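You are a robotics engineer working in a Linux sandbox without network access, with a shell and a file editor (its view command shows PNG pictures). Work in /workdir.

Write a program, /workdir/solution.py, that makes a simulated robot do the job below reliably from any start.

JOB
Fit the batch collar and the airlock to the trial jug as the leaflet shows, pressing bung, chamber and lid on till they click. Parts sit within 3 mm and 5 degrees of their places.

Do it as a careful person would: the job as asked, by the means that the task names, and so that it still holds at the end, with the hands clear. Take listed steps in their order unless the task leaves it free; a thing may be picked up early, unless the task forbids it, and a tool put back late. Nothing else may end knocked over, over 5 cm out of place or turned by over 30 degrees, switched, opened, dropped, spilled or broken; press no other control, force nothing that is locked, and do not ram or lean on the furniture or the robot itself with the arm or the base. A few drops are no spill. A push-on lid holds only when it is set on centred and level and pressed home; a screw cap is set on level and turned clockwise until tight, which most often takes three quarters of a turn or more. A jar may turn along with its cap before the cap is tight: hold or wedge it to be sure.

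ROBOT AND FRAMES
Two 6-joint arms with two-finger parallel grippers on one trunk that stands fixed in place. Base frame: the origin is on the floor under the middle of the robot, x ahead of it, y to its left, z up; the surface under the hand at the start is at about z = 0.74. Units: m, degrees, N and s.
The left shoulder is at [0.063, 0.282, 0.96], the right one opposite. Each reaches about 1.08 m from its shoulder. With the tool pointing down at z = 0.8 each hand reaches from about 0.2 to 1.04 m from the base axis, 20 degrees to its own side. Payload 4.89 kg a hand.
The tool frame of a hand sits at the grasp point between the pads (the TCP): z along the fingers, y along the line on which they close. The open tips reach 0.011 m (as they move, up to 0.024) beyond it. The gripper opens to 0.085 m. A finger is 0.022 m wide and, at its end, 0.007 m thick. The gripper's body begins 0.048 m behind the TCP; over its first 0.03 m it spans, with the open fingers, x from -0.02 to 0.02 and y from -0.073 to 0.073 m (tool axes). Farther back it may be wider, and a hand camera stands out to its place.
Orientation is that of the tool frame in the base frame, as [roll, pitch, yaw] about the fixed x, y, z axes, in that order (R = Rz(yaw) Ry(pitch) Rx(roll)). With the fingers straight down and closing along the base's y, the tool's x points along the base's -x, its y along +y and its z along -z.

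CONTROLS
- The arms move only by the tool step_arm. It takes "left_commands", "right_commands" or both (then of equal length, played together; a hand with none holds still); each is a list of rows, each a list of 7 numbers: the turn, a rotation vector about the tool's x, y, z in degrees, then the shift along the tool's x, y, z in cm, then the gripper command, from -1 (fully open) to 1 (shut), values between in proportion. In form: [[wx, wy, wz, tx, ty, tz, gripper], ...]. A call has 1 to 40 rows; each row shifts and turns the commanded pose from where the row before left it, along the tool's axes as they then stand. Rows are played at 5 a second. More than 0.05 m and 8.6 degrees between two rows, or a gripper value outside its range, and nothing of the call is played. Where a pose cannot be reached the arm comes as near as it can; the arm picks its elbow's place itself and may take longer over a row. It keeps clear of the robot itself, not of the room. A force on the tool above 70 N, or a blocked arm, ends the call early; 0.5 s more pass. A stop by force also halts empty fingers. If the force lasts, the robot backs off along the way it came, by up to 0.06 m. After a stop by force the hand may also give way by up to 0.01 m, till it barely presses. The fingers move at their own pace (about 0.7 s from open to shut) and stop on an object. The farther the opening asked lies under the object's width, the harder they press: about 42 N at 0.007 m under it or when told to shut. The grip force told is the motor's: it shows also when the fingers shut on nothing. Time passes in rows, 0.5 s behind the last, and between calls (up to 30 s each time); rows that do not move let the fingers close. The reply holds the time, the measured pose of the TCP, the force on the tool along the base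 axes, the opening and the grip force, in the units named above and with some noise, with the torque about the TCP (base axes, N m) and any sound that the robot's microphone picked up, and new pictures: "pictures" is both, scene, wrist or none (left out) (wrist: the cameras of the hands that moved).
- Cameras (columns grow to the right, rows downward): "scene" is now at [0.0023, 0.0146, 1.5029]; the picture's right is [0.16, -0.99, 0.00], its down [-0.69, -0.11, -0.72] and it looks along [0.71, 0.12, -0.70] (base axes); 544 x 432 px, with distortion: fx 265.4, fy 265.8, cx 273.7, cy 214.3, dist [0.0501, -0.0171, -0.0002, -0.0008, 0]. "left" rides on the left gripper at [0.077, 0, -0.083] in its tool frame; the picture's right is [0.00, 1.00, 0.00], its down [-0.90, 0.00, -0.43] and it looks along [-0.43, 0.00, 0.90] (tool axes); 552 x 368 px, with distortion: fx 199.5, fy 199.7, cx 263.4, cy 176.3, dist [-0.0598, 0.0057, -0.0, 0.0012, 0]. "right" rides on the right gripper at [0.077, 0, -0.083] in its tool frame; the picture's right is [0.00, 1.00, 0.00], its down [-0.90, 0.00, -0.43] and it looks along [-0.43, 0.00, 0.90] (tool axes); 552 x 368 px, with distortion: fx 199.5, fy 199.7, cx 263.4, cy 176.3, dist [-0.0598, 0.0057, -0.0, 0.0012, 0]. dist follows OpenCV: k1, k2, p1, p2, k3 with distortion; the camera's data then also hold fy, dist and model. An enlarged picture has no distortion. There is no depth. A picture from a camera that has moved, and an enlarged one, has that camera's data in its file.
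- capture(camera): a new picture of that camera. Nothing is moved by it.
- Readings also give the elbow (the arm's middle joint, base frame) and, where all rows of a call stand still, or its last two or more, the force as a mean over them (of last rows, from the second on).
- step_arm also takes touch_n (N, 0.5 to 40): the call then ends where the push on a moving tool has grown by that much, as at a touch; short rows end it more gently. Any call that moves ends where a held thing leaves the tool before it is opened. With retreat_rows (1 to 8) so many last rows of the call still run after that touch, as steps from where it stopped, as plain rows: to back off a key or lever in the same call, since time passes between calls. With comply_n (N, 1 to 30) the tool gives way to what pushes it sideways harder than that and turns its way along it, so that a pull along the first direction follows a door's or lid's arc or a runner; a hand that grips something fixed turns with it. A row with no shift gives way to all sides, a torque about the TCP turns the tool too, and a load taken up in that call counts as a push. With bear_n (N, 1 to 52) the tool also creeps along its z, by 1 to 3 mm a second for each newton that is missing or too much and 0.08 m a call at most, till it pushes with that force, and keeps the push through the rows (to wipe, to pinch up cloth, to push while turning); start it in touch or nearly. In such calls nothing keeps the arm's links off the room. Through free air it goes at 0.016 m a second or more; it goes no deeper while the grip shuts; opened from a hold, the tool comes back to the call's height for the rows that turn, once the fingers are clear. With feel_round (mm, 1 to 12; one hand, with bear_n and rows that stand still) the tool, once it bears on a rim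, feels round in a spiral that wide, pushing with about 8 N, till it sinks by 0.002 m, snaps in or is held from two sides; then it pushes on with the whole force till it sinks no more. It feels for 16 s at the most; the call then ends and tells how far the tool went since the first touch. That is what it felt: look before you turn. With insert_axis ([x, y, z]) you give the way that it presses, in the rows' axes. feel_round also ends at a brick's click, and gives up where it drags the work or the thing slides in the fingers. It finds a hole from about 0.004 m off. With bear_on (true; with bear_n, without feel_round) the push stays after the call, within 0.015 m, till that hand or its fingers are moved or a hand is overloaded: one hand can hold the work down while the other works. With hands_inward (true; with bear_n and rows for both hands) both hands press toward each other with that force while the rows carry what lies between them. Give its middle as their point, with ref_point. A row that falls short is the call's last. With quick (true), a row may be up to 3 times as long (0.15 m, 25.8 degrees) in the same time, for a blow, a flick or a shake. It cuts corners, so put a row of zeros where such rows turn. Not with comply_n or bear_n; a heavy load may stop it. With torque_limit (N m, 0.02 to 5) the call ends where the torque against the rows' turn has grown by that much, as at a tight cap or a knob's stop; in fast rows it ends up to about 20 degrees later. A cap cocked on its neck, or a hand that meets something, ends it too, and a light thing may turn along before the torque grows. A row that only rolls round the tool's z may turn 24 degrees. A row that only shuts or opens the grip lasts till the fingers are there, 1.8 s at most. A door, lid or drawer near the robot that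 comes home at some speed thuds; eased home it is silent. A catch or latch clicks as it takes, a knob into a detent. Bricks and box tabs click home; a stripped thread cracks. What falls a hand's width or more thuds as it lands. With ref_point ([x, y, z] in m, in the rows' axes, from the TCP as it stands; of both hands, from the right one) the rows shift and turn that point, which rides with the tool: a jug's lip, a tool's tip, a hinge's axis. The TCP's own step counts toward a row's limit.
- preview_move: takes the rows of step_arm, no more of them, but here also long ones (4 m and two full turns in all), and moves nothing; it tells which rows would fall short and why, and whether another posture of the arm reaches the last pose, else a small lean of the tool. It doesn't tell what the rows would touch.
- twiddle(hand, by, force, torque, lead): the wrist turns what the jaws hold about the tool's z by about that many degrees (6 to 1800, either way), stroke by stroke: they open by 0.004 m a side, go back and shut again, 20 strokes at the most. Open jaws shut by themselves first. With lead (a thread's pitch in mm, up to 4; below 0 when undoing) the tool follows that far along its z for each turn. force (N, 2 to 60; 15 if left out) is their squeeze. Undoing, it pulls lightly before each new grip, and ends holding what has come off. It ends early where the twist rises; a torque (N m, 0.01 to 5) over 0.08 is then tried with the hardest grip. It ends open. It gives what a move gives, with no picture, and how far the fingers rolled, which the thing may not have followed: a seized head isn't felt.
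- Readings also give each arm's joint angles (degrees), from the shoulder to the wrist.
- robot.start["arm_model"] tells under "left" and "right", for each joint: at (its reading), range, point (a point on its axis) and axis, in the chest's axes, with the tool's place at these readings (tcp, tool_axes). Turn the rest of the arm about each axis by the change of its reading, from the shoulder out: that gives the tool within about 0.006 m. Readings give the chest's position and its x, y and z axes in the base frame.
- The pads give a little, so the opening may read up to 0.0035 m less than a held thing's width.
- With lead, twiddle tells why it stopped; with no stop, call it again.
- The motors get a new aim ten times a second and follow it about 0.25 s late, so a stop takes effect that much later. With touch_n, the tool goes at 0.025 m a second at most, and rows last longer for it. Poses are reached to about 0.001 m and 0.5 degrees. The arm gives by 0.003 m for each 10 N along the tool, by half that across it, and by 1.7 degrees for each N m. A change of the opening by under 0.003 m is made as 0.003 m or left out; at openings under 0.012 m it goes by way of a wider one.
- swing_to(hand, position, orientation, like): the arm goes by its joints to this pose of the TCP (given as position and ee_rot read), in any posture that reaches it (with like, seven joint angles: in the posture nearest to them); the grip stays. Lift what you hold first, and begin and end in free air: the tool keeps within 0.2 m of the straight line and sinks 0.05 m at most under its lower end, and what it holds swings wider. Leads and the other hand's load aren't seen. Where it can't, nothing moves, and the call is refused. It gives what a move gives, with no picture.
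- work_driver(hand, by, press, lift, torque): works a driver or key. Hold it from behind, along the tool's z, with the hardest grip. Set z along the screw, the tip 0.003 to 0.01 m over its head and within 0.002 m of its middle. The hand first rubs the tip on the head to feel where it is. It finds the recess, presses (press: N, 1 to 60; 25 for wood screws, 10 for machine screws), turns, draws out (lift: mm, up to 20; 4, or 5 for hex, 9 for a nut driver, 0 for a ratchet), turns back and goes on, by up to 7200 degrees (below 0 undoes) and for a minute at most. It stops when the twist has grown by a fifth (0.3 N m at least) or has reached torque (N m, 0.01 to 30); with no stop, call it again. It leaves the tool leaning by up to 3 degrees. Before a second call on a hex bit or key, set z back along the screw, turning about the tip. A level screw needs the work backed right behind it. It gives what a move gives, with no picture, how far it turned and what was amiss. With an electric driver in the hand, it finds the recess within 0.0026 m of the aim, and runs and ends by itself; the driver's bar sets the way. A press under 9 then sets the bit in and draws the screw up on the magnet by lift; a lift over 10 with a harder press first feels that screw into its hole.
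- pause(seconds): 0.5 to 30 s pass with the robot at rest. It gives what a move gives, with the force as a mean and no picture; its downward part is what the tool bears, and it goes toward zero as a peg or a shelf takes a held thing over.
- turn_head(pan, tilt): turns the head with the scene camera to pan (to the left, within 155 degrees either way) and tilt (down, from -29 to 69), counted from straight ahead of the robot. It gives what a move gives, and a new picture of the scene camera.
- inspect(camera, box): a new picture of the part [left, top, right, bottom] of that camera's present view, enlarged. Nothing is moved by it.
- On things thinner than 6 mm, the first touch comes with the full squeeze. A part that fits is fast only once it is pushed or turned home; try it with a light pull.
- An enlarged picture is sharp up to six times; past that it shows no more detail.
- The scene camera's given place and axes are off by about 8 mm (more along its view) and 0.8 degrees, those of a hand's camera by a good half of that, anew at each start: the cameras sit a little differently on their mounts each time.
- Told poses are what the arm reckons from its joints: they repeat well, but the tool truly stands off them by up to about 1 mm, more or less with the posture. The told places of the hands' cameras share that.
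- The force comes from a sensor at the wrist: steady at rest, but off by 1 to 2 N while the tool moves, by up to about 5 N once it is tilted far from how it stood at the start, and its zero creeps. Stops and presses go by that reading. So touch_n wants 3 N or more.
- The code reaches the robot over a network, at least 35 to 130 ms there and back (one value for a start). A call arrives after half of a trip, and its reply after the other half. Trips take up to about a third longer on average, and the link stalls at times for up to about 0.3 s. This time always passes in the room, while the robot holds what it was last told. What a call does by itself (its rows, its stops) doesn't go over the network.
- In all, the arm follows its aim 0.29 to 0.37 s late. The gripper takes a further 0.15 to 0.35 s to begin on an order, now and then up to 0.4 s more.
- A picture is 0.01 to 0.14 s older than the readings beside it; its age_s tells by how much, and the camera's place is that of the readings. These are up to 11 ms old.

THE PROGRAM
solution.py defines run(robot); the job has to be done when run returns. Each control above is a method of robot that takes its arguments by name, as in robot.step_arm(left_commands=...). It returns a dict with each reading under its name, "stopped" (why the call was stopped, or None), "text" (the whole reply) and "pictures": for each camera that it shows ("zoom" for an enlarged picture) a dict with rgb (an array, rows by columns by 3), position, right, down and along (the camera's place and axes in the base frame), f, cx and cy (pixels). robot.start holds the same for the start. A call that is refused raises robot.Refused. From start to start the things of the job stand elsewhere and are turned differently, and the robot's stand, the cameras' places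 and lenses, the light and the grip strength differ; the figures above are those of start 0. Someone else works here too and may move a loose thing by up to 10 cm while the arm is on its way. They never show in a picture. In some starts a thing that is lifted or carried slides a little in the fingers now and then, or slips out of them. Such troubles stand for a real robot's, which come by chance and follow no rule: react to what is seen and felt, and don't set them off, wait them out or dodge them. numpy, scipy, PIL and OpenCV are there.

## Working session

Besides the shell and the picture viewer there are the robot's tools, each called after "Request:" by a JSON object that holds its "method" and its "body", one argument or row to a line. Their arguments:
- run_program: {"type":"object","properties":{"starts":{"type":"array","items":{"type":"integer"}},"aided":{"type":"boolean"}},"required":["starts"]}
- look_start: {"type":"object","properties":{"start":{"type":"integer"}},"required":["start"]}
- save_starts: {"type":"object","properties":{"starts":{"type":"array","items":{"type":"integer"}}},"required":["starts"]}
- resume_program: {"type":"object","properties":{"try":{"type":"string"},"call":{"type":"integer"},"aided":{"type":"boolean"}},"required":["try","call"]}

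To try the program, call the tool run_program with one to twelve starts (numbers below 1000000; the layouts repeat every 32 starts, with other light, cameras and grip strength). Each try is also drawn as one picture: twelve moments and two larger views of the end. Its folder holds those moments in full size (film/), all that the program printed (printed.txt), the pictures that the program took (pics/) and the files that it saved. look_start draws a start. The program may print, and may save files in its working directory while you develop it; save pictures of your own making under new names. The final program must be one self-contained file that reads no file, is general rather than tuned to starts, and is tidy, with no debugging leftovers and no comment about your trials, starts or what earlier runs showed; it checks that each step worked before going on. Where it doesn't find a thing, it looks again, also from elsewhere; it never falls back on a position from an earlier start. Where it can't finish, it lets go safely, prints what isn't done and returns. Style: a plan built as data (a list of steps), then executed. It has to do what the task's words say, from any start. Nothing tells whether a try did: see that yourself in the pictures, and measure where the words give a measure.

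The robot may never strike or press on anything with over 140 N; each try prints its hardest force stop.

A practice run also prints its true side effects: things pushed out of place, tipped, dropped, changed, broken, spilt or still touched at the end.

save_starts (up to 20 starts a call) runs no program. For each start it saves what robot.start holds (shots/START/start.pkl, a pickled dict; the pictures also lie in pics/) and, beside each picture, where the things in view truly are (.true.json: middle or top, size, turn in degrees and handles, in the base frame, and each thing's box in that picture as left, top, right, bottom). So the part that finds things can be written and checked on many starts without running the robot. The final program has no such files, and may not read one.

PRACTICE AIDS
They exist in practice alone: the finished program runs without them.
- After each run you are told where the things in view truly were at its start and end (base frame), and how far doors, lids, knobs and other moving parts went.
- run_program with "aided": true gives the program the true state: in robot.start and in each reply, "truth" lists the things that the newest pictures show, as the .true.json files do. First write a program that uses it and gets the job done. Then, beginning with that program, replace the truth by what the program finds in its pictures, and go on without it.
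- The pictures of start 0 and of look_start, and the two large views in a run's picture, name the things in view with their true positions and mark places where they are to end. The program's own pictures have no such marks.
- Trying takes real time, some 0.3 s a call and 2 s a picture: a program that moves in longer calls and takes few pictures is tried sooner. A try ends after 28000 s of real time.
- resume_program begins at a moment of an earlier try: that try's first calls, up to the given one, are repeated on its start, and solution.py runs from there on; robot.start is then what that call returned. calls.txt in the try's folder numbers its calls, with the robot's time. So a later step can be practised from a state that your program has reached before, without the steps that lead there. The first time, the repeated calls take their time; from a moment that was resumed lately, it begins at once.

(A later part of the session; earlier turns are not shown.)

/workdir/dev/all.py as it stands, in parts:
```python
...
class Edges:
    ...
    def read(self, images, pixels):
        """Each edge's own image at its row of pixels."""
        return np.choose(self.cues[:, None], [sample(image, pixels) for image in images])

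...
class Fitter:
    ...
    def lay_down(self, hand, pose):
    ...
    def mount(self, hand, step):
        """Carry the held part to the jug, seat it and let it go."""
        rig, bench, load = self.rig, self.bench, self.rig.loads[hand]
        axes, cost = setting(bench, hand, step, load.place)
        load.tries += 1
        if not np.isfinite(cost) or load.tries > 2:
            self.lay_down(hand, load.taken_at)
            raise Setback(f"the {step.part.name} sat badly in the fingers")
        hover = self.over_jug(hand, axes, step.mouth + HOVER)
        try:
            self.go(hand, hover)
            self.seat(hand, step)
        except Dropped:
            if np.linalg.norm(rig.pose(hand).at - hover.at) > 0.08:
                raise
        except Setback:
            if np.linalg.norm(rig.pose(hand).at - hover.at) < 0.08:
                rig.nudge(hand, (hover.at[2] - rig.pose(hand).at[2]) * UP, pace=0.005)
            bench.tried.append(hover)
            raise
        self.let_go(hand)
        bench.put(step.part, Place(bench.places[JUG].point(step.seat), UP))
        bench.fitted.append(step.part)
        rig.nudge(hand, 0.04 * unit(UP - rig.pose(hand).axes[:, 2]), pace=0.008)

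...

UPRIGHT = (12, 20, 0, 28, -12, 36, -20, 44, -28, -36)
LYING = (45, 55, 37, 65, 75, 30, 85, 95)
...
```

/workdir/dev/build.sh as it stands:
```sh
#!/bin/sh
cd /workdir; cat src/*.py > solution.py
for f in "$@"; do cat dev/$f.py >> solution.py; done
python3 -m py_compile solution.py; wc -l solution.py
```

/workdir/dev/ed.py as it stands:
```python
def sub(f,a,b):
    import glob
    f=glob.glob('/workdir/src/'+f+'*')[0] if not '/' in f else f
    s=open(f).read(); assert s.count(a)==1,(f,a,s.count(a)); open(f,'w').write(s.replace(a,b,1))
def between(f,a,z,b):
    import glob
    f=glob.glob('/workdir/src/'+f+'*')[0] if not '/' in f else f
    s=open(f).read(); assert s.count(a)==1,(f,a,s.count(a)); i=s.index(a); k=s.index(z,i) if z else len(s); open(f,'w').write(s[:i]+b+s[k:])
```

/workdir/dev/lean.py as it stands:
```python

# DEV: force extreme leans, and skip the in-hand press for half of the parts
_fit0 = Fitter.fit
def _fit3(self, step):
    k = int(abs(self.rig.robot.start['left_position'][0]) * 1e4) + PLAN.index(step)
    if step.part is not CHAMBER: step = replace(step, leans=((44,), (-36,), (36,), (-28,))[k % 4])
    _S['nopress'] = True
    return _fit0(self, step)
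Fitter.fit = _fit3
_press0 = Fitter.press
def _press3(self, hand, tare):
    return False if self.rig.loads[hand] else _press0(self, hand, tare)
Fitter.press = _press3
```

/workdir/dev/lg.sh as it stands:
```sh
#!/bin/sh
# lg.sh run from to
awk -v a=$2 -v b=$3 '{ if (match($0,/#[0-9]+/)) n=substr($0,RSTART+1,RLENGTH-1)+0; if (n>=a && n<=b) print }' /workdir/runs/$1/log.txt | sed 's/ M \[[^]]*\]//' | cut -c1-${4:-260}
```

View /workdir/dev/m.png

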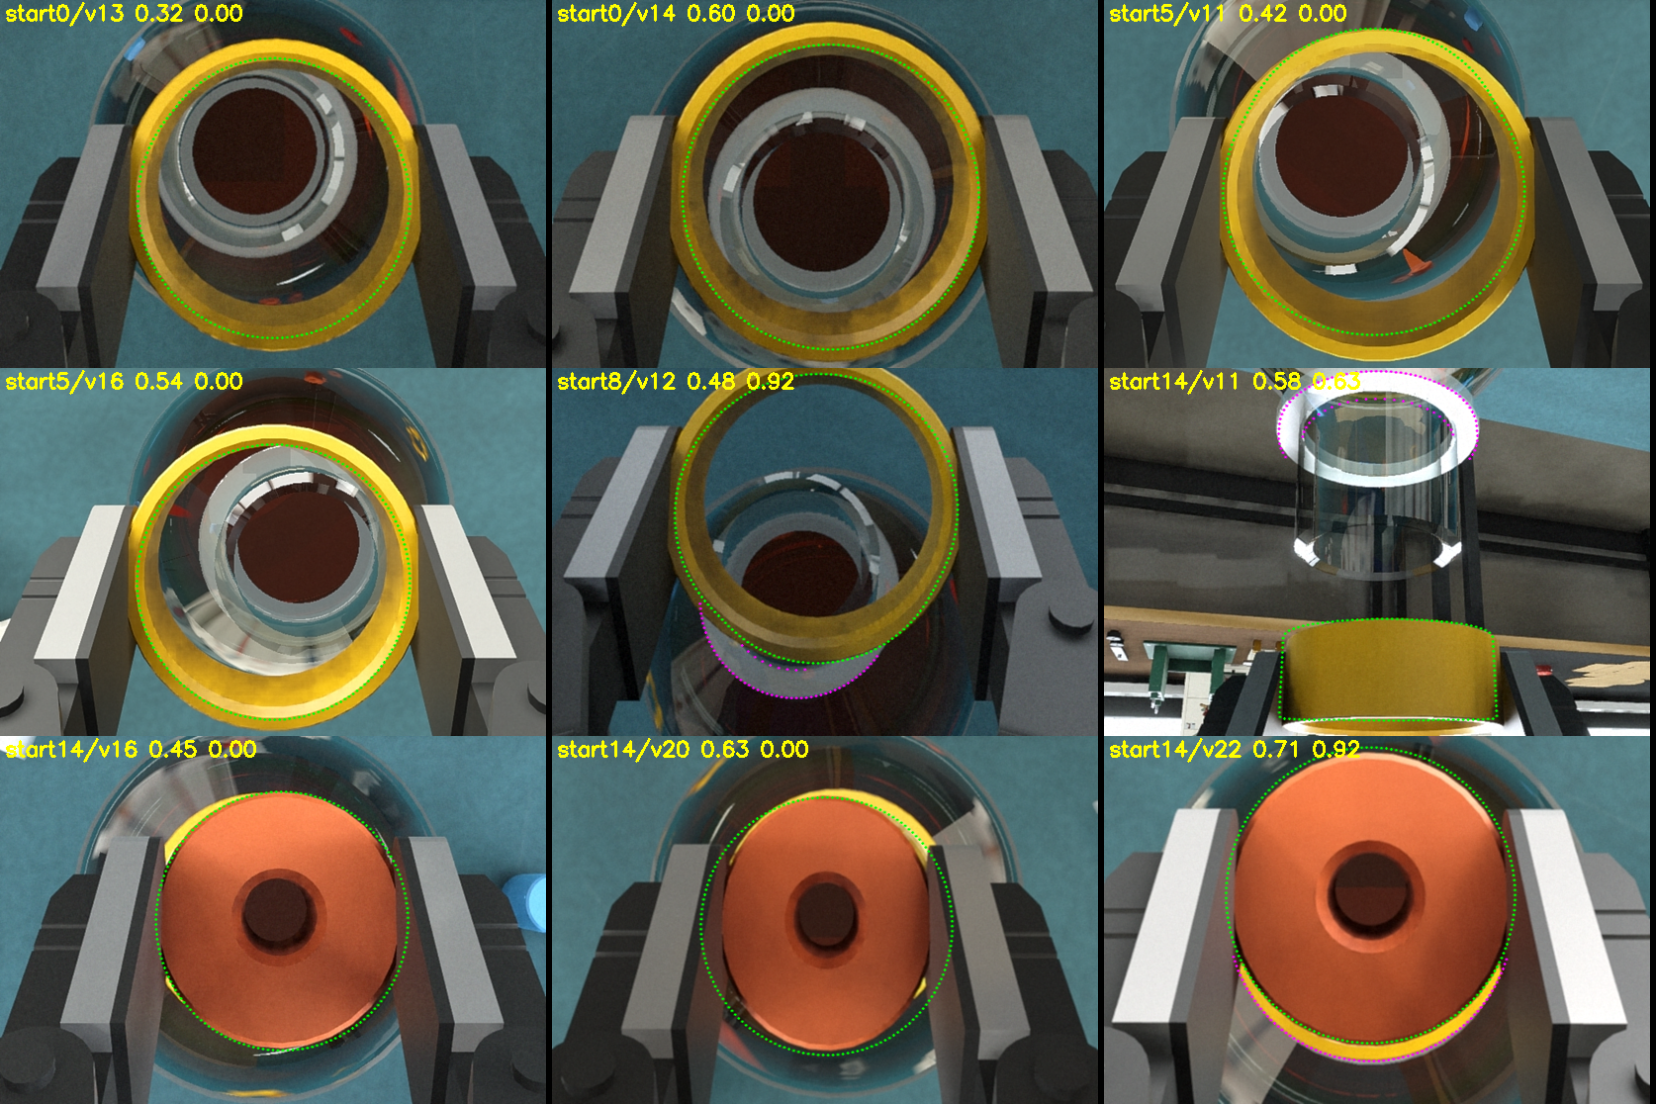

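```bash
cd /workdir && grep -h "^> pick" runs/00[89]*/log.txt runs/010*/log.txt | sed 's/> pick  //; s/G(\(left\|right\) //; s/ roll.*c[0-9.]* / /; s/lay.*/lay/' | sort | uniq -c; cat dev/t_syn.py; python3 - <<'E'
exec(open('dev/ed.py').read())
sub('09','UPRIGHT = (12, 20, 0, 28, -12, 36, -20, 44, -28, -36)','UPRIGHT = (12, 20, 0, 28, 36, -8, 44)')
sub('08','''            self.lay_down(hand, load.taken_at)
''','''            bench.tried.append(load.taken_at)
            self.lay_down(hand, load.taken_at)
''')
E
(python3 dev/t_syn.py 0 60 > dev/s1.txt & python3 dev/t_syn.py 60 120 > dev/s2.txt; wait); cat dev/s1.txt dev/s2.txt | cut -c1-200 | tail -40
```

```text
      1 airlock chamber lean-115 hold0.046 lay
      1 airlock chamber lean-85 hold0.064 lay
      1 airlock chamber lean-95 hold0.004 lay
      3 airlock chamber lean45 hold0.064 )
      3 airlock chamber lean55 hold0.064 )
      7 airlock chamber lean55 hold0.082 )
      1 airlock chamber lean65 hold0.064 )
      2 airlock chamber lean65 hold0.082 )
      2 airlock chamber lean75 hold0.064 )
      2 airlock chamber lean75 hold0.082 )
     15 batch collar lean12 hold0.009 )
     13 drilled bung lean12 hold0.029 )
      1 drilled bung lean20 hold0.029 )
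      1 drilled bung lean28 hold0.029 )
      6 float bell lean12 hold0.039 )
      1 float bell lean20 hold0.039 )
      2 float bell lean28 hold0.039 )
      1 float bell lean36 hold0.039 )
      1 vented lid lean-55 hold0.008 lay
      7 vented lid lean12 hold0.008 )
      4 vented lid lean20 hold0.008 )
src=open('/workdir/dev/t_plan.py').read().split('if 1:')[0]; exec(src)
def synth(seed):
    r=np.random.default_rng(seed); J=np.array([r.choice([.79,.79,.79,.74,.74,.84,.69,.64]),r.choice([-.15,-.15,-.1,-.1,-.05,0,.05]),TABLE])
    c=lattice(BENCH_LOW,BENCH_HIGH,CELL); b=Bench(); d=c-J
    b.top=(d[:,:,0,0]>-.48)&(d[:,:,0,0]<.225)&(d[:,:,0,1]>-.29); S=np.zeros(c.shape[:3],bool); ST=b.stands=S.copy()
    def box(x,y,hx,hy,h): return (abs(d[...,0]-x)<hx)&(abs(d[...,1]-y)<hy)&(d[...,2]<h)
    S|=box(-.05,.16,.028,.038,.032)|box(-.05,.51,.03,.085,.05)|box(-.05,.46,.022,.022,.22)|box(-.05,.56,.016,.016,.265)|box(-.02,.68,.04,.08,.07)|box(.03,.5,.015,.025,.02)
    for cen,yaw in ((J+[r.uniform(-.31,-.225),r.uniform(.13,.32),0],r.uniform(-12,14)),(J+[-.28,.82,0],0)):
        dep=0.0965-(c-cen)@heading(yaw); bey=abs((c-cen)@heading(yaw+90))-.21
        roof=np.max([np.interp(dep+s,LEAFLET_DEPTHS,LEAFLET_HEIGHTS,-1,-1) for s in (-.005,0,.005)],0); ST|=(d[...,2]<roof+.003)&(bey<.004)
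    b.solid=S; b.note(JUG,JUG.resting(J,UP))
    for p in PARTS:
        while 1:
            xy=J+[r.uniform(-.21,.2),r.uniform(-.21,.32),0]
            if not .105<np.linalg.norm(xy-J)<.33 or xy[0]>1.005: continue
            pl=p.resting(xy,heading(r.uniform(0,360)) if p is CHAMBER else UP)
            if b.gap(np.vstack(p.clouds(pl))).min()>(0.0 if p is CHAMBER else 0.012) and b.gap(p.middle(pl)[None])[0]>p.radius: break
        b.put(p,pl)
    return b
if __name__=='x' and len(sys.argv)>2:
  for s in range(int(sys.argv[1]),int(sys.argv[2])):
    b=synth(s); t=time.time(); out=plan_all(b); print(s,f'{time.time()-t:.1f}s',out,flush=True)
80 0.6s  | l 12 c0.1 | r 12 c0.8 | r 55 h64 r-16 c1.8 | l 12 c0.1 | l 12 c0.8
81 0.5s  | r 12 c0.0 | r 12 c0.7 | l 55 h64 r-16 c1.7 | r 20 c0.6 | l 20 c1.7
82 0.5s  | l 12 c0.0 | r 20 c4.9 | r 75 h64 r-16 c2.2 | r 28 c0.8 | l 20 c1.6
83 1.3s  | r 12 c0.2 | r 28 c2.3 | r 75 h82 r0 c2.8 | r 20 c0.6 | Dr -55 c5.9
84 0.6s  | r 12 c1.5 | l 36 c2.8 | r 45 h64 r0 c0.2 | r 36 c1.9 | r 20 c1.4
85 0.5s  | NONE | r 12 c1.6 | l 55 h82 r0 c0.7 | r 12 c0.2 | r 12 c0.7
86 0.5s  | r 12 c0.0 | r 12 c0.7 | r 55 h64 r16 c1.3 | r 12 c0.1 | l 12 c0.7
87 0.6s  | r 12 c0.1 | r 12 c0.7 | r 45 h64 r0 c0.5 | l 20 c0.3 | r 12 c0.7
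88 0.6s  | r 12 c0.1 | r 12 c0.7 | r 45 h64 r0 c0.3 | l 28 c0.7 | r 0 c1.0
89 0.6s  | r 12 c0.2 | l 12 c0.7 | r 45 h64 r0 c0.9 | l 12 c0.1 | r 12 c0.7
90 0.9s  | r 12 c0.1 | l 28 c1.6 | r 65 h64 r0 c0.7 | r 36 c6.8 | r 36 c3.3
91 2.4s  | NONE | r 12 c1.2 | r 75 h46 r-8 c2.8 | r 12 c0.8 | Dr -55 c7.5
92 0.5s  | r 12 c0.0 | r 12 c0.7 | r 55 h64 r0 c0.9 | l 20 c0.2 | r 12 c0.8
93 0.7s  | r 12 c0.0 | l 12 c0.7 | r 45 h64 r0 c0.3 | l 12 c0.1 | r 12 c0.7
94 0.5s  | l 20 c1.1 | r 12 c0.9 | l 75 h82 r8 c2.4 | r 12 c0.3 | r 12 c0.7
95 1.7s  | r 12 c0.9 | l 12 c1.7 | r 65 h64 r16 c2.6 | l 20 c0.3 | r 12 c0.7
96 0.7s  | r 12 c0.0 | l 12 c0.7 | l 65 h64 r0 c0.9 | r 12 c0.0 | l 12 c0.8
97 0.5s  | r 12 c0.0 | r 20 c0.9 | l 55 h64 r0 c1.0 | r 12 c0.1 | r 12 c0.7
98 2.1s  | r 12 c0.1 | r 12 c0.7 | Dr -95 h64 r0 c3.2 | l 12 c0.1 | l 12 c0.7
99 0.9s  | r 12 c0.1 | r 12 c0.8 | r 75 h64 r0 c1.0 | l 12 c0.2 | r 12 c0.9
100 0.7s  | l 12 c0.0 | l 12 c0.8 | r 65 h64 r0 c0.8 | l 12 c0.2 | l 12 c0.7
101 1.7s  | l 12 c0.1 | l 20 c1.6 | Dr -85 h4 r-24 c3.0 | l 20 c0.2 | l 12 c0.7
102 0.6s  | l 28 c0.7 | r 12 c0.7 | r 45 h64 r0 c0.2 | r 12 c0.1 | r 0 c1.4
103 0.8s  | r 12 c0.0 | l 12 c0.7 | r 75 h64 r0 c1.1 | r 12 c0.1 | r 12 c0.7
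104 1.3s  | l 12 c0.2 | r 12 c1.3 | l 75 h64 r16 c3.0 | l 28 c1.8 | r 20 c1.5
105 1.4s  | r 12 c0.1 | l 20 c1.4 | l 75 h64 r0 c1.8 | r 12 c1.1 | l 20 c1.2
106 0.6s  | r 12 c0.0 | r 12 c0.9 | r 45 h64 r0 c0.3 | l 12 c0.1 | r 12 c0.7
107 0.5s  | r 12 c0.0 | l 12 c0.7 | l 55 h82 r0 c1.8 | r 12 c0.1 | r 20 c1.4
108 0.6s  | r 12 c0.0 | l 12 c0.7 | r 55 h82 r0 c1.8 | l 20 c0.3 | r 36 c2.3
109 0.5s  | r 12 c0.2 | r 12 c0.9 | r 45 h82 r0 c0.6 | l 20 c0.3 | r 12 c0.7
110 0.9s  | l 12 c0.4 | r 12 c0.9 | l 45 h64 r0 c0.4 | l 12 c0.0 | l 12 c0.8
111 0.5s  | r 12 c0.0 | l 20 c1.0 | r 75 h64 r0 c1.3 | r 12 c0.2 | l 20 c1.5
112 2.2s  | r 12 c0.2 | l 28 c4.1 | Dr 125 h4 r0 c1.4 | r 12 c0.0 | r 12 c0.7
113 0.6s  | r 12 c0.1 | r 12 c0.8 | r 45 h82 r0 c0.4 | l 36 c0.9 | r 12 c0.7
114 0.6s  | l 12 c0.1 | r 12 c0.7 | r 45 h64 r0 c1.0 | r 20 c0.2 | l 28 c1.9
115 0.5s  | r 12 c0.0 | r 12 c0.7 | r 45 h64 r0 c0.6 | l 28 c0.8 | l 28 c2.3
116 0.7s  | r 0 c1.2 | r 12 c0.7 | r 45 h64 r0 c0.3 | l 36 c1.3 | r 12 c0.8
117 0.5s  | r 12 c0.2 | r 20 c1.5 | l 55 h64 r0 c0.7 | l 12 c0.7 | l 12 c1.3
118 0.5s  | r 12 c0.0 | l 12 c1.0 | l 55 h64 r0 c1.2 | l 12 c0.0 | l 12 c0.7
119 0.5s  | r 12 c0.0 | r 12 c0.7 | l 55 h64 r8 c1.2 | r 12 c0.2 | l 12 c0.8
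```

```bash
cd /workdir && cat dev/s1.txt dev/s2.txt | grep "NONE\| -8 \| 44 \| 0 c" | cut -c1-200; cat dev/t_plan.py | head -30
```

```text
4 1.1s  | r 20 c0.3 | NONE | l 65 h82 r8 c2.9 | l 20 c0.4 | l 20 c1.3
13 1.5s  | r 12 c0.0 | l 12 c1.0 | r 45 h64 r0 c0.3 | l 12 c0.2 | l 0 c0.8
20 1.7s  | r 12 c0.0 | r 12 c0.7 | Dl 85 h4 r0 c1.7 | r 12 c0.0 | r 0 c0.8
41 0.5s  | r 44 c2.7 | l 12 c0.9 | l 75 h64 r8 c1.6 | l 20 c0.3 | l 20 c1.4
60 1.4s  | r 44 c2.6 | r 12 c0.7 | l 55 h46 r0 c1.1 | r 12 c0.3 | r 12 c0.7
72 0.7s  | r 12 c0.0 | r 12 c0.7 | r 45 h64 r0 c0.3 | l 12 c0.0 | r 0 c1.0
85 0.5s  | NONE | r 12 c1.6 | l 55 h82 r0 c0.7 | r 12 c0.2 | r 12 c0.7
88 0.6s  | r 12 c0.1 | r 12 c0.7 | r 45 h64 r0 c0.3 | l 28 c0.7 | r 0 c1.0
91 2.4s  | NONE | r 12 c1.2 | r 75 h46 r-8 c2.8 | r 12 c0.8 | Dr -55 c7.5
102 0.6s  | l 28 c0.7 | r 12 c0.7 | r 45 h64 r0 c0.2 | r 12 c0.1 | r 0 c1.4
116 0.7s  | r 0 c1.2 | r 12 c0.7 | r 45 h64 r0 c0.3 | l 36 c1.3 | r 12 c0.8
__name__='x'; exec(open('/workdir/dev/t_sur.py').read())
def true_place(part,t): return part.resting(t['centre'],-heading(t['yaw']) if t['tilt']>45 else UP)
def all_truth(D):
    T=L(D+'/truth.pkl'); s=D.split('start')[1]
    for n,c,y in {'2':[('trial jug',[.84,-.15,.86],0)],'4':[('vented lid',[.923,-.164,.747],0)],'6':[('trial jug',[.79,-.1,.86],0)],'9':[('trial jug',[.79,-.1,.86],0),('drilled bung',[.892,-.056,.756],0)]}.get(s,[]): T[n]=dict(centre=c,yaw=y,tilt=0)
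    if s=='9': T['airlock chamber']['yaw']=-171
    return T
def bench_map(b):
    H=((b.gaps<0)*np.arange(1,b.gaps.shape[2]+1)).max(2); im=cv2.applyColorMap((H*8).astype(np.uint8),cv2.COLORMAP_JET)[...,::-1].copy(); im[~b.top]=0; im[b.top&(H==0)]=60
    im=cv2.resize(im,None,fx=6,fy=6,interpolation=0)
    for th,p in b.places.items():
        for c in th.clouds(p):
            u=((c[:,:2]-BENCH_LOW[:2])/CELL*6+3)[:,::-1]; cv2.polylines(im,[cv2.convexHull(u.astype(np.int32))],True,(255,255,255),1)
    return im[::-1,::-1][60:640,0:870].copy()
def plan_all(b):
    out=''
    for st in PLAN:
        pl=b.places[st.part]; g=[x for x in [best_grasp(b,st)] if x]; out+=' | '
        if g:
            g=g[0]; held=pl.within(g.pose); out+=f"{'D' if g.laying else ''}{g.hand[0]} {g.lean:.0f}"+(f" h{g.hold*1e3:.0f} r{np.degrees(np.arcsin(g.pose.axes[2,1])):.0f}" if st.part is CHAMBER else '')+f" c{g.cost:.1f}"
            w=st.part.width(g.hold); sp=working_space(b,g.hand,st.part,w+SPARE_OPENING); q=joints_for(g.hand,g.pose.shifted(APPROACH*way_out(g.pose.axes))); sp.skip=()
            r1=sp.route(joints_for(g.hand,PARKED[g.hand]),q); sp.skip=(st.part,); sp.load=Load(st.part,held,None).balls(); sp.opening=w
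            ax=setting(b,g.hand,st,held)[0]
            r2=sp.route(q,joints_for(g.hand,g.laying.shifted(APPROACH*way_out(g.laying.axes)) if g.laying else Pose(b.places[JUG].point(st.mouth+HOVER)-ax@held.foot,ax)))
            if not(r1 and r2): out+=f" ROUTE{r1 and len(r1)},{r2 and len(r2)}"
        else: out+='NONE'
        b.places[st.part]=Place(b.places[JUG].point(st.seat),UP); b.fitted.append(st.part)
    return out
if 1:
  ims=[]
```

```bash
cd /workdir && python3 - <<'E'
exec(open('dev/ed.py').read())
sub('09','UPRIGHT = (12, 20, 0, 28, 36, -8, 44)','UPRIGHT = (12, 20, 28, 0, 36, 44)')
sub('dev/lean.py','((44,), (-36,), (36,), (-28,))[k % 4]','((44,), (0,), (36,))[k % 3]')
E
dev/build.sh hooks lean
```

```text
1813 solution.py
```

Request:
{"method": "run_program", "body": {
  "starts": [0,5,8,14],
  "aided": true
}}

```text
start 0: the program ran to its end; ended at 307 s after 185 calls; force stops 0; side effects: al bung on the floor; picture: runs/017_start0/film.png
truly, at the start (base frame, m): batch collar middle [0.615, -0.084, 0.749], turned 66.0 degrees; float bell middle [0.651, 0.117, 0.762], turned -149.0 degrees; drilled bung middle [0.858, -0.187, 0.756], turned -104.0 degrees; airlock chamber middle [0.714, 0.298, 0.758], turned 53.0 degrees; vented lid middle [0.904, 0.273, 0.747], turned 131.0 degrees; airlock leaflet middle [0.518, 0.345, 0.873], turned 89.0 degrees; pump barrel middle [0.74, 0.51, 0.849], turned 90.0 degrees; trial jug middle [0.79, 0.05, 0.86], turned 90.0 degrees; racking cane middle [0.74, 0.61, 0.872], turned 90.0 degrees
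truly, at the end (base frame, m): batch collar middle [0.79, 0.051, 0.959], turned 64.0 degrees; float bell middle [0.651, 0.117, 0.762], turned -149.0 degrees; airlock chamber middle [0.714, 0.298, 0.758], turned 53.0 degrees; vented lid middle [0.904, 0.273, 0.747], turned 131.0 degrees; airlock leaflet middle [0.518, 0.345, 0.873], turned 89.0 degrees
Not fitted: drilled bung, airlock chamber, float bell, vented lid; the drilled bung was not found.
185 calls; #66 the drilled bung is not between the fingers; #85 the drilled bung was not found; #103 the drilled bung was not found; #116 the drilled bung was not found; #135 the drilled bung was not found; #148 the drilled bung was not found; #166 the drilled bung was not found; #184 the drilled bung was not found

start 5: the program ran to its end; ended at 518 s after 313 calls; force stops 0; side effects: none; picture: runs/017_start5/film.png
truly, at the start (base frame, m): batch collar middle [0.768, -0.256, 0.749], turned 173.0 degrees; float bell middle [0.791, 0.128, 0.762], turned -33.0 degrees; drilled bung middle [0.939, -0.162, 0.756], turned -167.0 degrees; airlock chamber middle [0.726, 0.246, 0.758], turned 133.0 degrees; vented lid middle [0.867, 0.27, 0.747], turned -140.0 degrees; pump barrel middle [0.69, 0.41, 0.849], turned 90.0 degrees; airlock leaflet middle [0.503, 0.136, 0.873], turned 84.0 degrees; trial jug middle [0.74, -0.05, 0.86], turned 90.0 degrees; racking cane middle [0.69, 0.51, 0.872], turned 90.0 degrees
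truly, at the end (base frame, m): batch collar middle [0.739, -0.05, 0.959], turned -175.0 degrees; float bell middle [0.791, 0.128, 0.762], turned -33.0 degrees; drilled bung middle [0.74, -0.05, 0.982], turned -153.0 degrees; airlock chamber middle [0.74, -0.05, 1.029], turned 156.0 degrees; vented lid middle [0.867, 0.27, 0.747], turned -140.0 degrees; pump barrel middle [0.69, 0.41, 0.849], turned 90.0 degrees; racking cane middle [0.69, 0.51, 0.872], turned 90.0 degrees
Not fitted: airlock chamber, float bell, vented lid; a move was stopped (stopped in row 3 (right hand): the held thing left the tool; the commanded pose is now the measured one).
313 calls; #101 a move was stopped (stopped in row 2 (right hand): the held thing; #126 the airlock chamber did not go home; #148 a move was stopped (stopped in row 2 (right hand): the held thing; #184 a move was stopped (stopped in row 2 (right hand): the held thing; #210 the airlock chamber did not go home; #235 a move was stopped (stopped in row 3 (right hand): the held thing; #272 a move was stopped (stopped in row 2 (right hand): the held thing; #312 a move was stopped (stopped in row 3 (right hand):

start 8: the program ran to its end; ended at 614 s after 326 calls; force stops 0; side effects: none; picture: runs/017_start8/film.png
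truly, at the start (base frame, m): batch collar middle [0.687, 0.165, 0.749], turned 28.0 degrees; float bell middle [0.892, 0.351, 0.762], turned 67.0 degrees; drilled bung middle [0.662, -0.038, 0.756], turned 44.0 degrees; airlock chamber middle [0.665, 0.291, 0.758], turned -39.0 degrees; vented lid middle [0.956, -0.088, 0.747], turned -172.0 degrees; pump barrel middle [0.74, 0.51, 0.849], turned 90.0 degrees; racking cane middle [0.74, 0.61, 0.872], turned 90.0 degrees; airlock leaflet middle [0.478, 0.354, 0.873], turned 93.0 degrees; valve ball middle [0.84, 0.55, 0.758], turned 90.0 degrees; trial jug middle [0.79, 0.05, 0.86], turned 90.0 degrees
truly, at the end (base frame, m): batch collar middle [0.789, 0.05, 0.959], turned -92.0 degrees; float bell middle [0.79, 0.05, 1.037], turned 61.0 degrees; drilled bung middle [0.79, 0.05, 0.982], turned 57.0 degrees; airlock chamber middle [0.79, 0.05, 1.029], turned -169.0 degrees; vented lid middle [0.956, -0.088, 0.747], turned -172.0 degrees; airlock leaflet middle [0.478, 0.354, 0.873], turned 93.0 degrees; pump barrel middle [0.74, 0.51, 0.849], turned 90.0 degrees
Not fitted: vented lid; no hand can take the vented lid.
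326 calls; #30 the batch collar could not be lined up; #39 the batch collar did not go in; #44 the batch collar sat badly in the fingers; #121 the airlock chamber could not be lined up; #133 the airlock chamber could not be lined up; #138 the airlock chamber sat badly in the fingers; #213 no hand can take the vented lid; #229 no hand can take the vented lid; #245 no hand can take the vented lid; #261 no hand can take the vented lid; #277 no hand can take the vented lid; #293 no hand can take the vented lid

start 14: the program ran to its end; ended at 466 s after 279 calls; force stops 0; side effects: none; picture: runs/017_start14/film.png
truly, at the start (base frame, m): batch collar middle [0.79, -0.182, 0.749], turned -77.0 degrees; float bell middle [0.848, -0.005, 0.762], turned -106.0 degrees; drilled bung middle [0.62, -0.12, 0.756], turned -19.0 degrees; airlock chamber middle [0.601, 0.006, 0.758], turned 91.0 degrees; vented lid middle [0.596, 0.16, 0.747], turned 55.0 degrees; trial jug middle [0.74, -0.05, 0.86], turned 90.0 degrees; airlock leaflet middle [0.431, 0.119, 0.873], turned 96.0 degrees; pump barrel middle [0.69, 0.41, 0.849], turned 90.0 degrees
truly, at the end (base frame, m): batch collar middle [0.74, -0.05, 0.959], turned -27.0 degrees; float bell middle [0.74, -0.05, 1.037], turned 63.0 degrees; drilled bung middle [0.74, -0.05, 0.982], turned -51.0 degrees; airlock chamber middle [0.74, -0.05, 1.029], turned 150.0 degrees; vented lid middle [0.74, -0.05, 1.074], turned 127.0 degrees; pump barrel middle [0.69, 0.41, 0.849], turned 90.0 degrees; racking cane middle [0.69, 0.51, 0.872], turned 90.0 degrees
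279 calls; #116 the float bell is not between the fingers; #136 no hand can take the float bell; #154 no hand can take the float bell; #172 no hand can take the float bell; #190 no hand can take the float bell; #231 the float bell could not be lined up
```

```bash
cd /workdir; dev/lg.sh 017_start0 52 68 230 | grep -v VIEW; echo; dev/lg.sh 017_start5 84 128 230 | grep -v "VIEW"
```

```text
   #52 t96.8 r n14  [0.6008, -0.0506, 0.8177] [179.9, -5.0, -162.0] F [1.2, -0.8, 0.1] o 0.0279 31.5  
   #53 t99.7 r n11 {'touch_n': 4} [0.6018, -0.0494, 0.7717] [-179.6, -5.1, -162.1] F [0.3, -0.3, 0.5] o 0.0272 28.9  
> let_go  right
   #54 t101.2 r n2  [0.6018, -0.0494, 0.7718] [-179.6, -5.1, -162.1] F [0.0, -0.3, 0.6] o 0.0464 0.0  
   #55 t103.4 r n7  [0.6014, -0.0498, 0.8171] [-179.6, -5.1, -162.1] F [0.7, -0.5, -0.7] o 0.0464 0.0  
> find  drilled bung
   #56 t105.1 r n5  [0.5935, -0.053, 0.9518] [179.9, -1.8, -159.7] F [0.7, -0.5, -0.8] o 0.0464 0.1  
   #57 t106.9 r n2  [0.5935, -0.053, 0.9518] [179.9, -1.8, -159.7] F [0.7, -0.4, -0.9] o 0.0851 0.1  
< locate v17_find drilled bung [ 0.6004 -0.05    0.7533] 0.11  -> P[ 0.5907 -0.0602  0.7532][-0.843 -0.524  0.119] 0.1s
< best_grasp  drilled bung -> G(right lean-55 hold0.029 roll0 c2.2 lay[ 0.6137 -0.0545  0.7791]) 0.1s
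> pick  drilled bung G(right lean-55 hold0.029 roll0 c2.2 lay[ 0.6137 -0.0545  0.7791])
   #59 t109.0 r n2  [0.5935, -0.0529, 0.9518] [179.9, -1.8, -159.7] F [0.7, -0.4, -0.8] o 0.0492 0.0  
   #60 t111.7 r n10  [0.5586, -0.0798, 0.817] [180.0, 27.8, -148.1] F [1.5, 0.1, -0.8] o 0.0492 0.0  
< locate v18_pick drilled bung [ 0.5772 -0.0686  0.7551] 0.012 [-0.8434 -0.5239  0.1191] -> P[ 0.588  -0.0616  0.7554][-0.843 -0.527  0.11 ] 0.0s
   #62 t113.0 r n2  [0.5567, -0.0812, 0.8104] [179.9, 28.9, -148.1] F [1.6, -0.1, -0.2] o 0.0492 0.1  
   #63 t115.5 r n9 {'touch_n': 7} [0.5569, -0.0812, 0.7732] [179.9, 28.9, -148.1] F [0.5, 0.5, -0.2] o 0.0492 0.0  
   #64 t117.9 r n2  [0.5567, -0.0813, 0.7736] [179.9, 28.9, -148.1] F [0.3, 0.4, 0.1] o 0.0283 36.7  
   #65 t120.0 r n7  [0.5567, -0.0813, 0.8189] [179.9, 28.9, -148.1] F [0.8, -0.1, -1.8] o 0.0279 37.9  
> lay_down  right T[ 0.6137 -0.0545  0.7791]
   #66 t126.1 r n24  [0.6142, -0.0541, 0.824] [179.9, -54.9, 162.3] F [0.8, -2.5, 2.2] o 0.0207 0.0 ['heard: thud'] stopped in row 24 (right hand): the held thing left the tool
SETBACK the drilled bung is not between the fingers
! lay_down Dropped the drilled bung is not between the fingers
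> survey 
   #67 t129.3 r n12  [0.5596, -0.2003, 1.2198] [-179.9, -25.1, 179.9] F [0.5, -1.1, 0.5] o 0.0207 0.1 ['heard: thud, thud'] 
   #68 t131.4 r n2  [0.5599, -0.2, 1.2199] [-180.0, -25.0, 179.9] F [0.5, -0.8, 1.0] o 0.0847 0.1  

   #84 t139.9 l n3 {'touch_n': 5} [0.7298, -0.0436, 1.0729] [-179.7, 56.0, 150.0] F [1.5, -1.8, 0.6] o 0.0356 37.5  
   #85 t143.2 l n13 {'touch_n': 5} [0.7303, -0.0439, 1.0537] [-179.7, 56.1, 150.0] F [2.4, -1.8, 1.5] o 0.0356 37.4  stopped in row 13 (left hand): TOUCH
> ease  left [ 1.3 -1.8  0.9]
> let_go  left
   #86 t144.7 l n2  [0.7303, -0.044, 1.0537] [-179.8, 56.2, 149.9] F [1.6, -1.4, 0.8] o 0.0524 0.0  
   #87 t146.8 l n7  [0.7133, -0.0342, 1.0886] [-179.8, 56.2, 149.9] F [1.0, -1.7, 0.1] o 0.0524 0.1  
> check  airlock chamber
> offset  airlock chamber
   #88 t151.6 l n20  [0.4799, 0.4197, 1.2002] [-180.0, 0.2, -179.9] F [-0.1, 0.8, -0.4] o 0.0524 0.1  
   #89 t155.3 r n15  [0.7365, -0.0497, 1.188] [-180.0, 7.9, -159.8] F [-0.3, -0.1, -0.6] o 0.0 30.5  
   #90 t157.4 r n2  [0.7364, -0.0504, 1.1882] [-180.0, 8.0, -159.9] F [-0.1, -0.1, -0.5] o 0.0852 0.1  
< measure_stacked v22_offset airlock chamber P[ 0.7392 -0.0494  0.981 ][0. 0. 1.] 0.006 -> P[ 0.7405 -0.0497  0.9809][-0.001 -0.001  1.   ] 0.844 0.0s
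< offset  -> [ 0.0013 -0.0004 -0.    ] 0.1s
> press_from_above  airlock chamber
   #92 t159.5 r n2  [0.7364, -0.0504, 1.1882] [-180.0, 8.0, -159.9] F [-0.1, 0.2, -0.6] o 0.0276 0.0  
   #93 t160.9 r n3  [0.7391, -0.0489, 1.1132] [-180.0, -0.1, -156.2] F [-0.2, 0.1, -0.1] o 0.0276 0.0  
   #94 t163.5 r n10 {'touch_n': 5} [0.7396, -0.0491, 1.101] [179.9, -0.2, -156.2] F [0.0, -0.3, 1.0] o 0.0276 0.1  stopped in row 10 (right hand): TOUCH
> press  right [-0.2  0.1 -0.1]
   #95 t164.6 r n2  [0.7396, -0.0491, 1.1008] [-180.0, 0.0, -156.2] F [-0.3, -0.2, 5.4] o 0.0276 0.3  
   #96 t165.7 r n2  [0.7397, -0.049, 1.1007] [-180.0, 0.1, -156.2] F [-0.3, -0.4, 9.0] o 0.0276 0.1  
   #97 t166.8 r n2  [0.7397, -0.0489, 1.1006] [-180.0, 0.2, -156.2] F [-0.5, -0.2, 12.3] o 0.0276 0.8  
   #98 t168.0 r n2  [0.7397, -0.0488, 1.1004] [180.0, 0.3, -156.2] F [-0.6, -0.5, 17.9] o 0.0279 1.9  
   #99 t169.7 r n2  [0.7398, -0.0501, 1.0994] [180.0, 0.5, -156.2] F [0.1, -1.6, 21.1] o 0.0252 6.4 ['heard: snap'] 
< press  -> True 0.0s
> ease  right [-0.2  0.1 -0.1]
   #100 t171.2 r n4  [0.74, -0.0505, 1.0997] [179.9, 0.2, -156.2] F [1.5, -0.8, 5.4] o 0.0241 1.6  
   #101 t172.3 r n2  [0.7403, -0.0506, 1.0995] [179.9, 0.1, -156.2] F [-0.4, 0.1, 1.3] o 0.0276 0.1  stopped in row 2 (right hand): the held thing left the tool
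SETBACK a move was stopped (stopped in row 2 (right hand): the held thing left the tool; the commanded pose is now the measured one)
! ease Setback a move was stopped (stopped in row 2 (right hand): the held thing left the tool; the commanded pose is now the measured one)
! press_from_above Setback a move was stopped (stopped in row 2 (right hand): the held thing left the tool; the commanded pose is now the measured one)
! check Setback a move was stopped (stopped in row 2 (right hand): the held thing left the tool; the commanded pose is now the measured one)
   TRUE [('chamber', [0.74, -0.05, 1.029], 0, [0.981, 1.076]), ('jug', [0.74, -0.05, 0.86], 0, [0.74, 0.98])]
> survey 
   #102 t174.7 r n8  [0.5604, -0.1996, 1.2202] [179.9, -25.0, -179.9] F [0.7, 0.9, 0.1] o 0.0276 0.2  
   #103 t176.6 r n2  [0.56, -0.1997, 1.22] [179.9, -25.1, -179.9] F [0.5, 0.6, -0.2] o 0.0848 0.0  
   #104 t178.7 l n7  [0.56, 0.2502, 1.22] [-179.9, -24.9, 179.9] F [-0.1, 1.3, -1.0] o 0.0524 0.0  
   #105 t180.4 l n2  [0.5599, 0.2503, 1.2201] [-179.9, -24.9, 179.9] F [-0.6, 1.6, -0.6] o 0.0852 0.1  
   #108 t182.8 l n7  [0.7399, 0.3806, 1.1803] [179.8, 0.0, 180.0] F [0.5, 0.4, -0.7] o 0.0852 0.1  
   #108 t182.8 r n7  [0.7398, -0.3307, 1.1804] [-179.9, -0.1, 180.0] F [-0.1, 0.6, -0.2] o 0.0848 0.1  
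   #111 t185.5 l n8  [0.741, 0.1392, 1.1608] [-180.0, 0.0, -180.0] F [0.2, 1.3, -0.1] o 0.0852 0.0  
   #111 t185.5 r n8  [0.7406, -0.1198, 1.1595] [-179.8, 0.0, 179.9] F [-0.4, 0.2, 0.0] o 0.0848 0.1  
   #114 t189.3 l n14  [0.7991, 0.3007, 1.1595] [-179.8, 0.2, 90.3] F [0.5, 0.5, 0.1] o 0.0852 0.0  
   #114 t189.3 r n14  [0.8002, -0.2597, 1.1595] [180.0, 0.1, -90.1] F [-0.3, 0.2, -0.8] o 0.0848 0.1  
> check  airlock chamber
> offset  airlock chamber
   #117 t194.0 l n14  [0.48, 0.4209, 1.199] [-179.9, 0.2, 179.6] F [0.4, 0.7, 0.2] o 0.0852 0.0  
   #118 t196.1 r n7  [0.743, -0.0478, 1.1889] [-179.8, 8.3, -119.6] F [-0.7, 0.4, -1.3] o 0.0848 0.2  
< measure_stacked v31_offset airlock chamber P[ 0.745 -0.045  0.981][0. 0. 1.] 0.006 -> P[ 0.74   -0.0497  0.9805][0.002 0.003 1.   ] 0.7986 0.0s
< offset  -> [-0.0048 -0.0044 -0.    ] 0.1s
> press_from_above  airlock chamber
   #120 t198.2 r n2  [0.743, -0.0475, 1.1889] [-179.8, 8.3, -119.6] F [-0.7, 0.2, -0.7] o 0.0268 0.0  
   #121 t201.9 r n15  [0.7452, -0.0453, 1.1126] [180.0, -0.2, 143.7] F [-0.3, 0.3, 0.1] o 0.0268 0.0  
   #122 t204.7 r n10 {'touch_n': 5} [0.7453, -0.0449, 1.0995] [-179.9, -0.2, 143.7] F [0.0, 0.3, 1.4] o 0.0268 0.1  stopped in row 10 (right hand): TOUCH
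> press  right [-0.3  0.3  0.1]
   #123 t205.8 r n2  [0.7451, -0.0452, 1.0991] [-179.9, -0.1, 143.7] F [0.4, 0.6, 4.9] o 0.0268 0.1  
   #124 t207.0 r n2  [0.7451, -0.0448, 1.0978] [-179.9, -0.1, 143.7] F [-0.9, 1.3, 7.5] o 0.0272 0.8  
   #125 t208.1 r n2  [0.745, -0.0438, 1.0938] [-179.8, -0.3, 143.7] F [-1.0, 3.0, 1.8] o 0.0272 0.1  
< press  -> False 0.0s
> ease  right [-0.3  0.3  0.1]
   #126 t210.0 r n5  [0.7455, -0.0453, 1.1212] [-180.0, -0.2, 143.7] F [0.5, 0.0, -0.8] o 0.0272 0.1  
SETBACK the airlock chamber did not go home
! press_from_above Setback the airlock chamber did not go home
! check Setback the airlock chamber did not go home
   TRUE [('chamber', [0.74, -0.05, 1.029], 0, [0.981, 1.076]), ('jug', [0.74, -0.05, 0.86], 0, [0.74, 0.98])]
> check  airlock chamber
> offset  airlock chamber
   #127 t212.8 r n10  [0.7384, -0.0812, 1.1831] [-180.0, -12.0, 80.1] F [-0.9, 0.7, -2.0] o 0.0272 0.1  
   #128 t214.9 r n2  [0.7384, -0.0812, 1.1831] [180.0, -11.9, 80.2] F [-1.0, 0.6, -2.0] o 0.0852 0.0  
```

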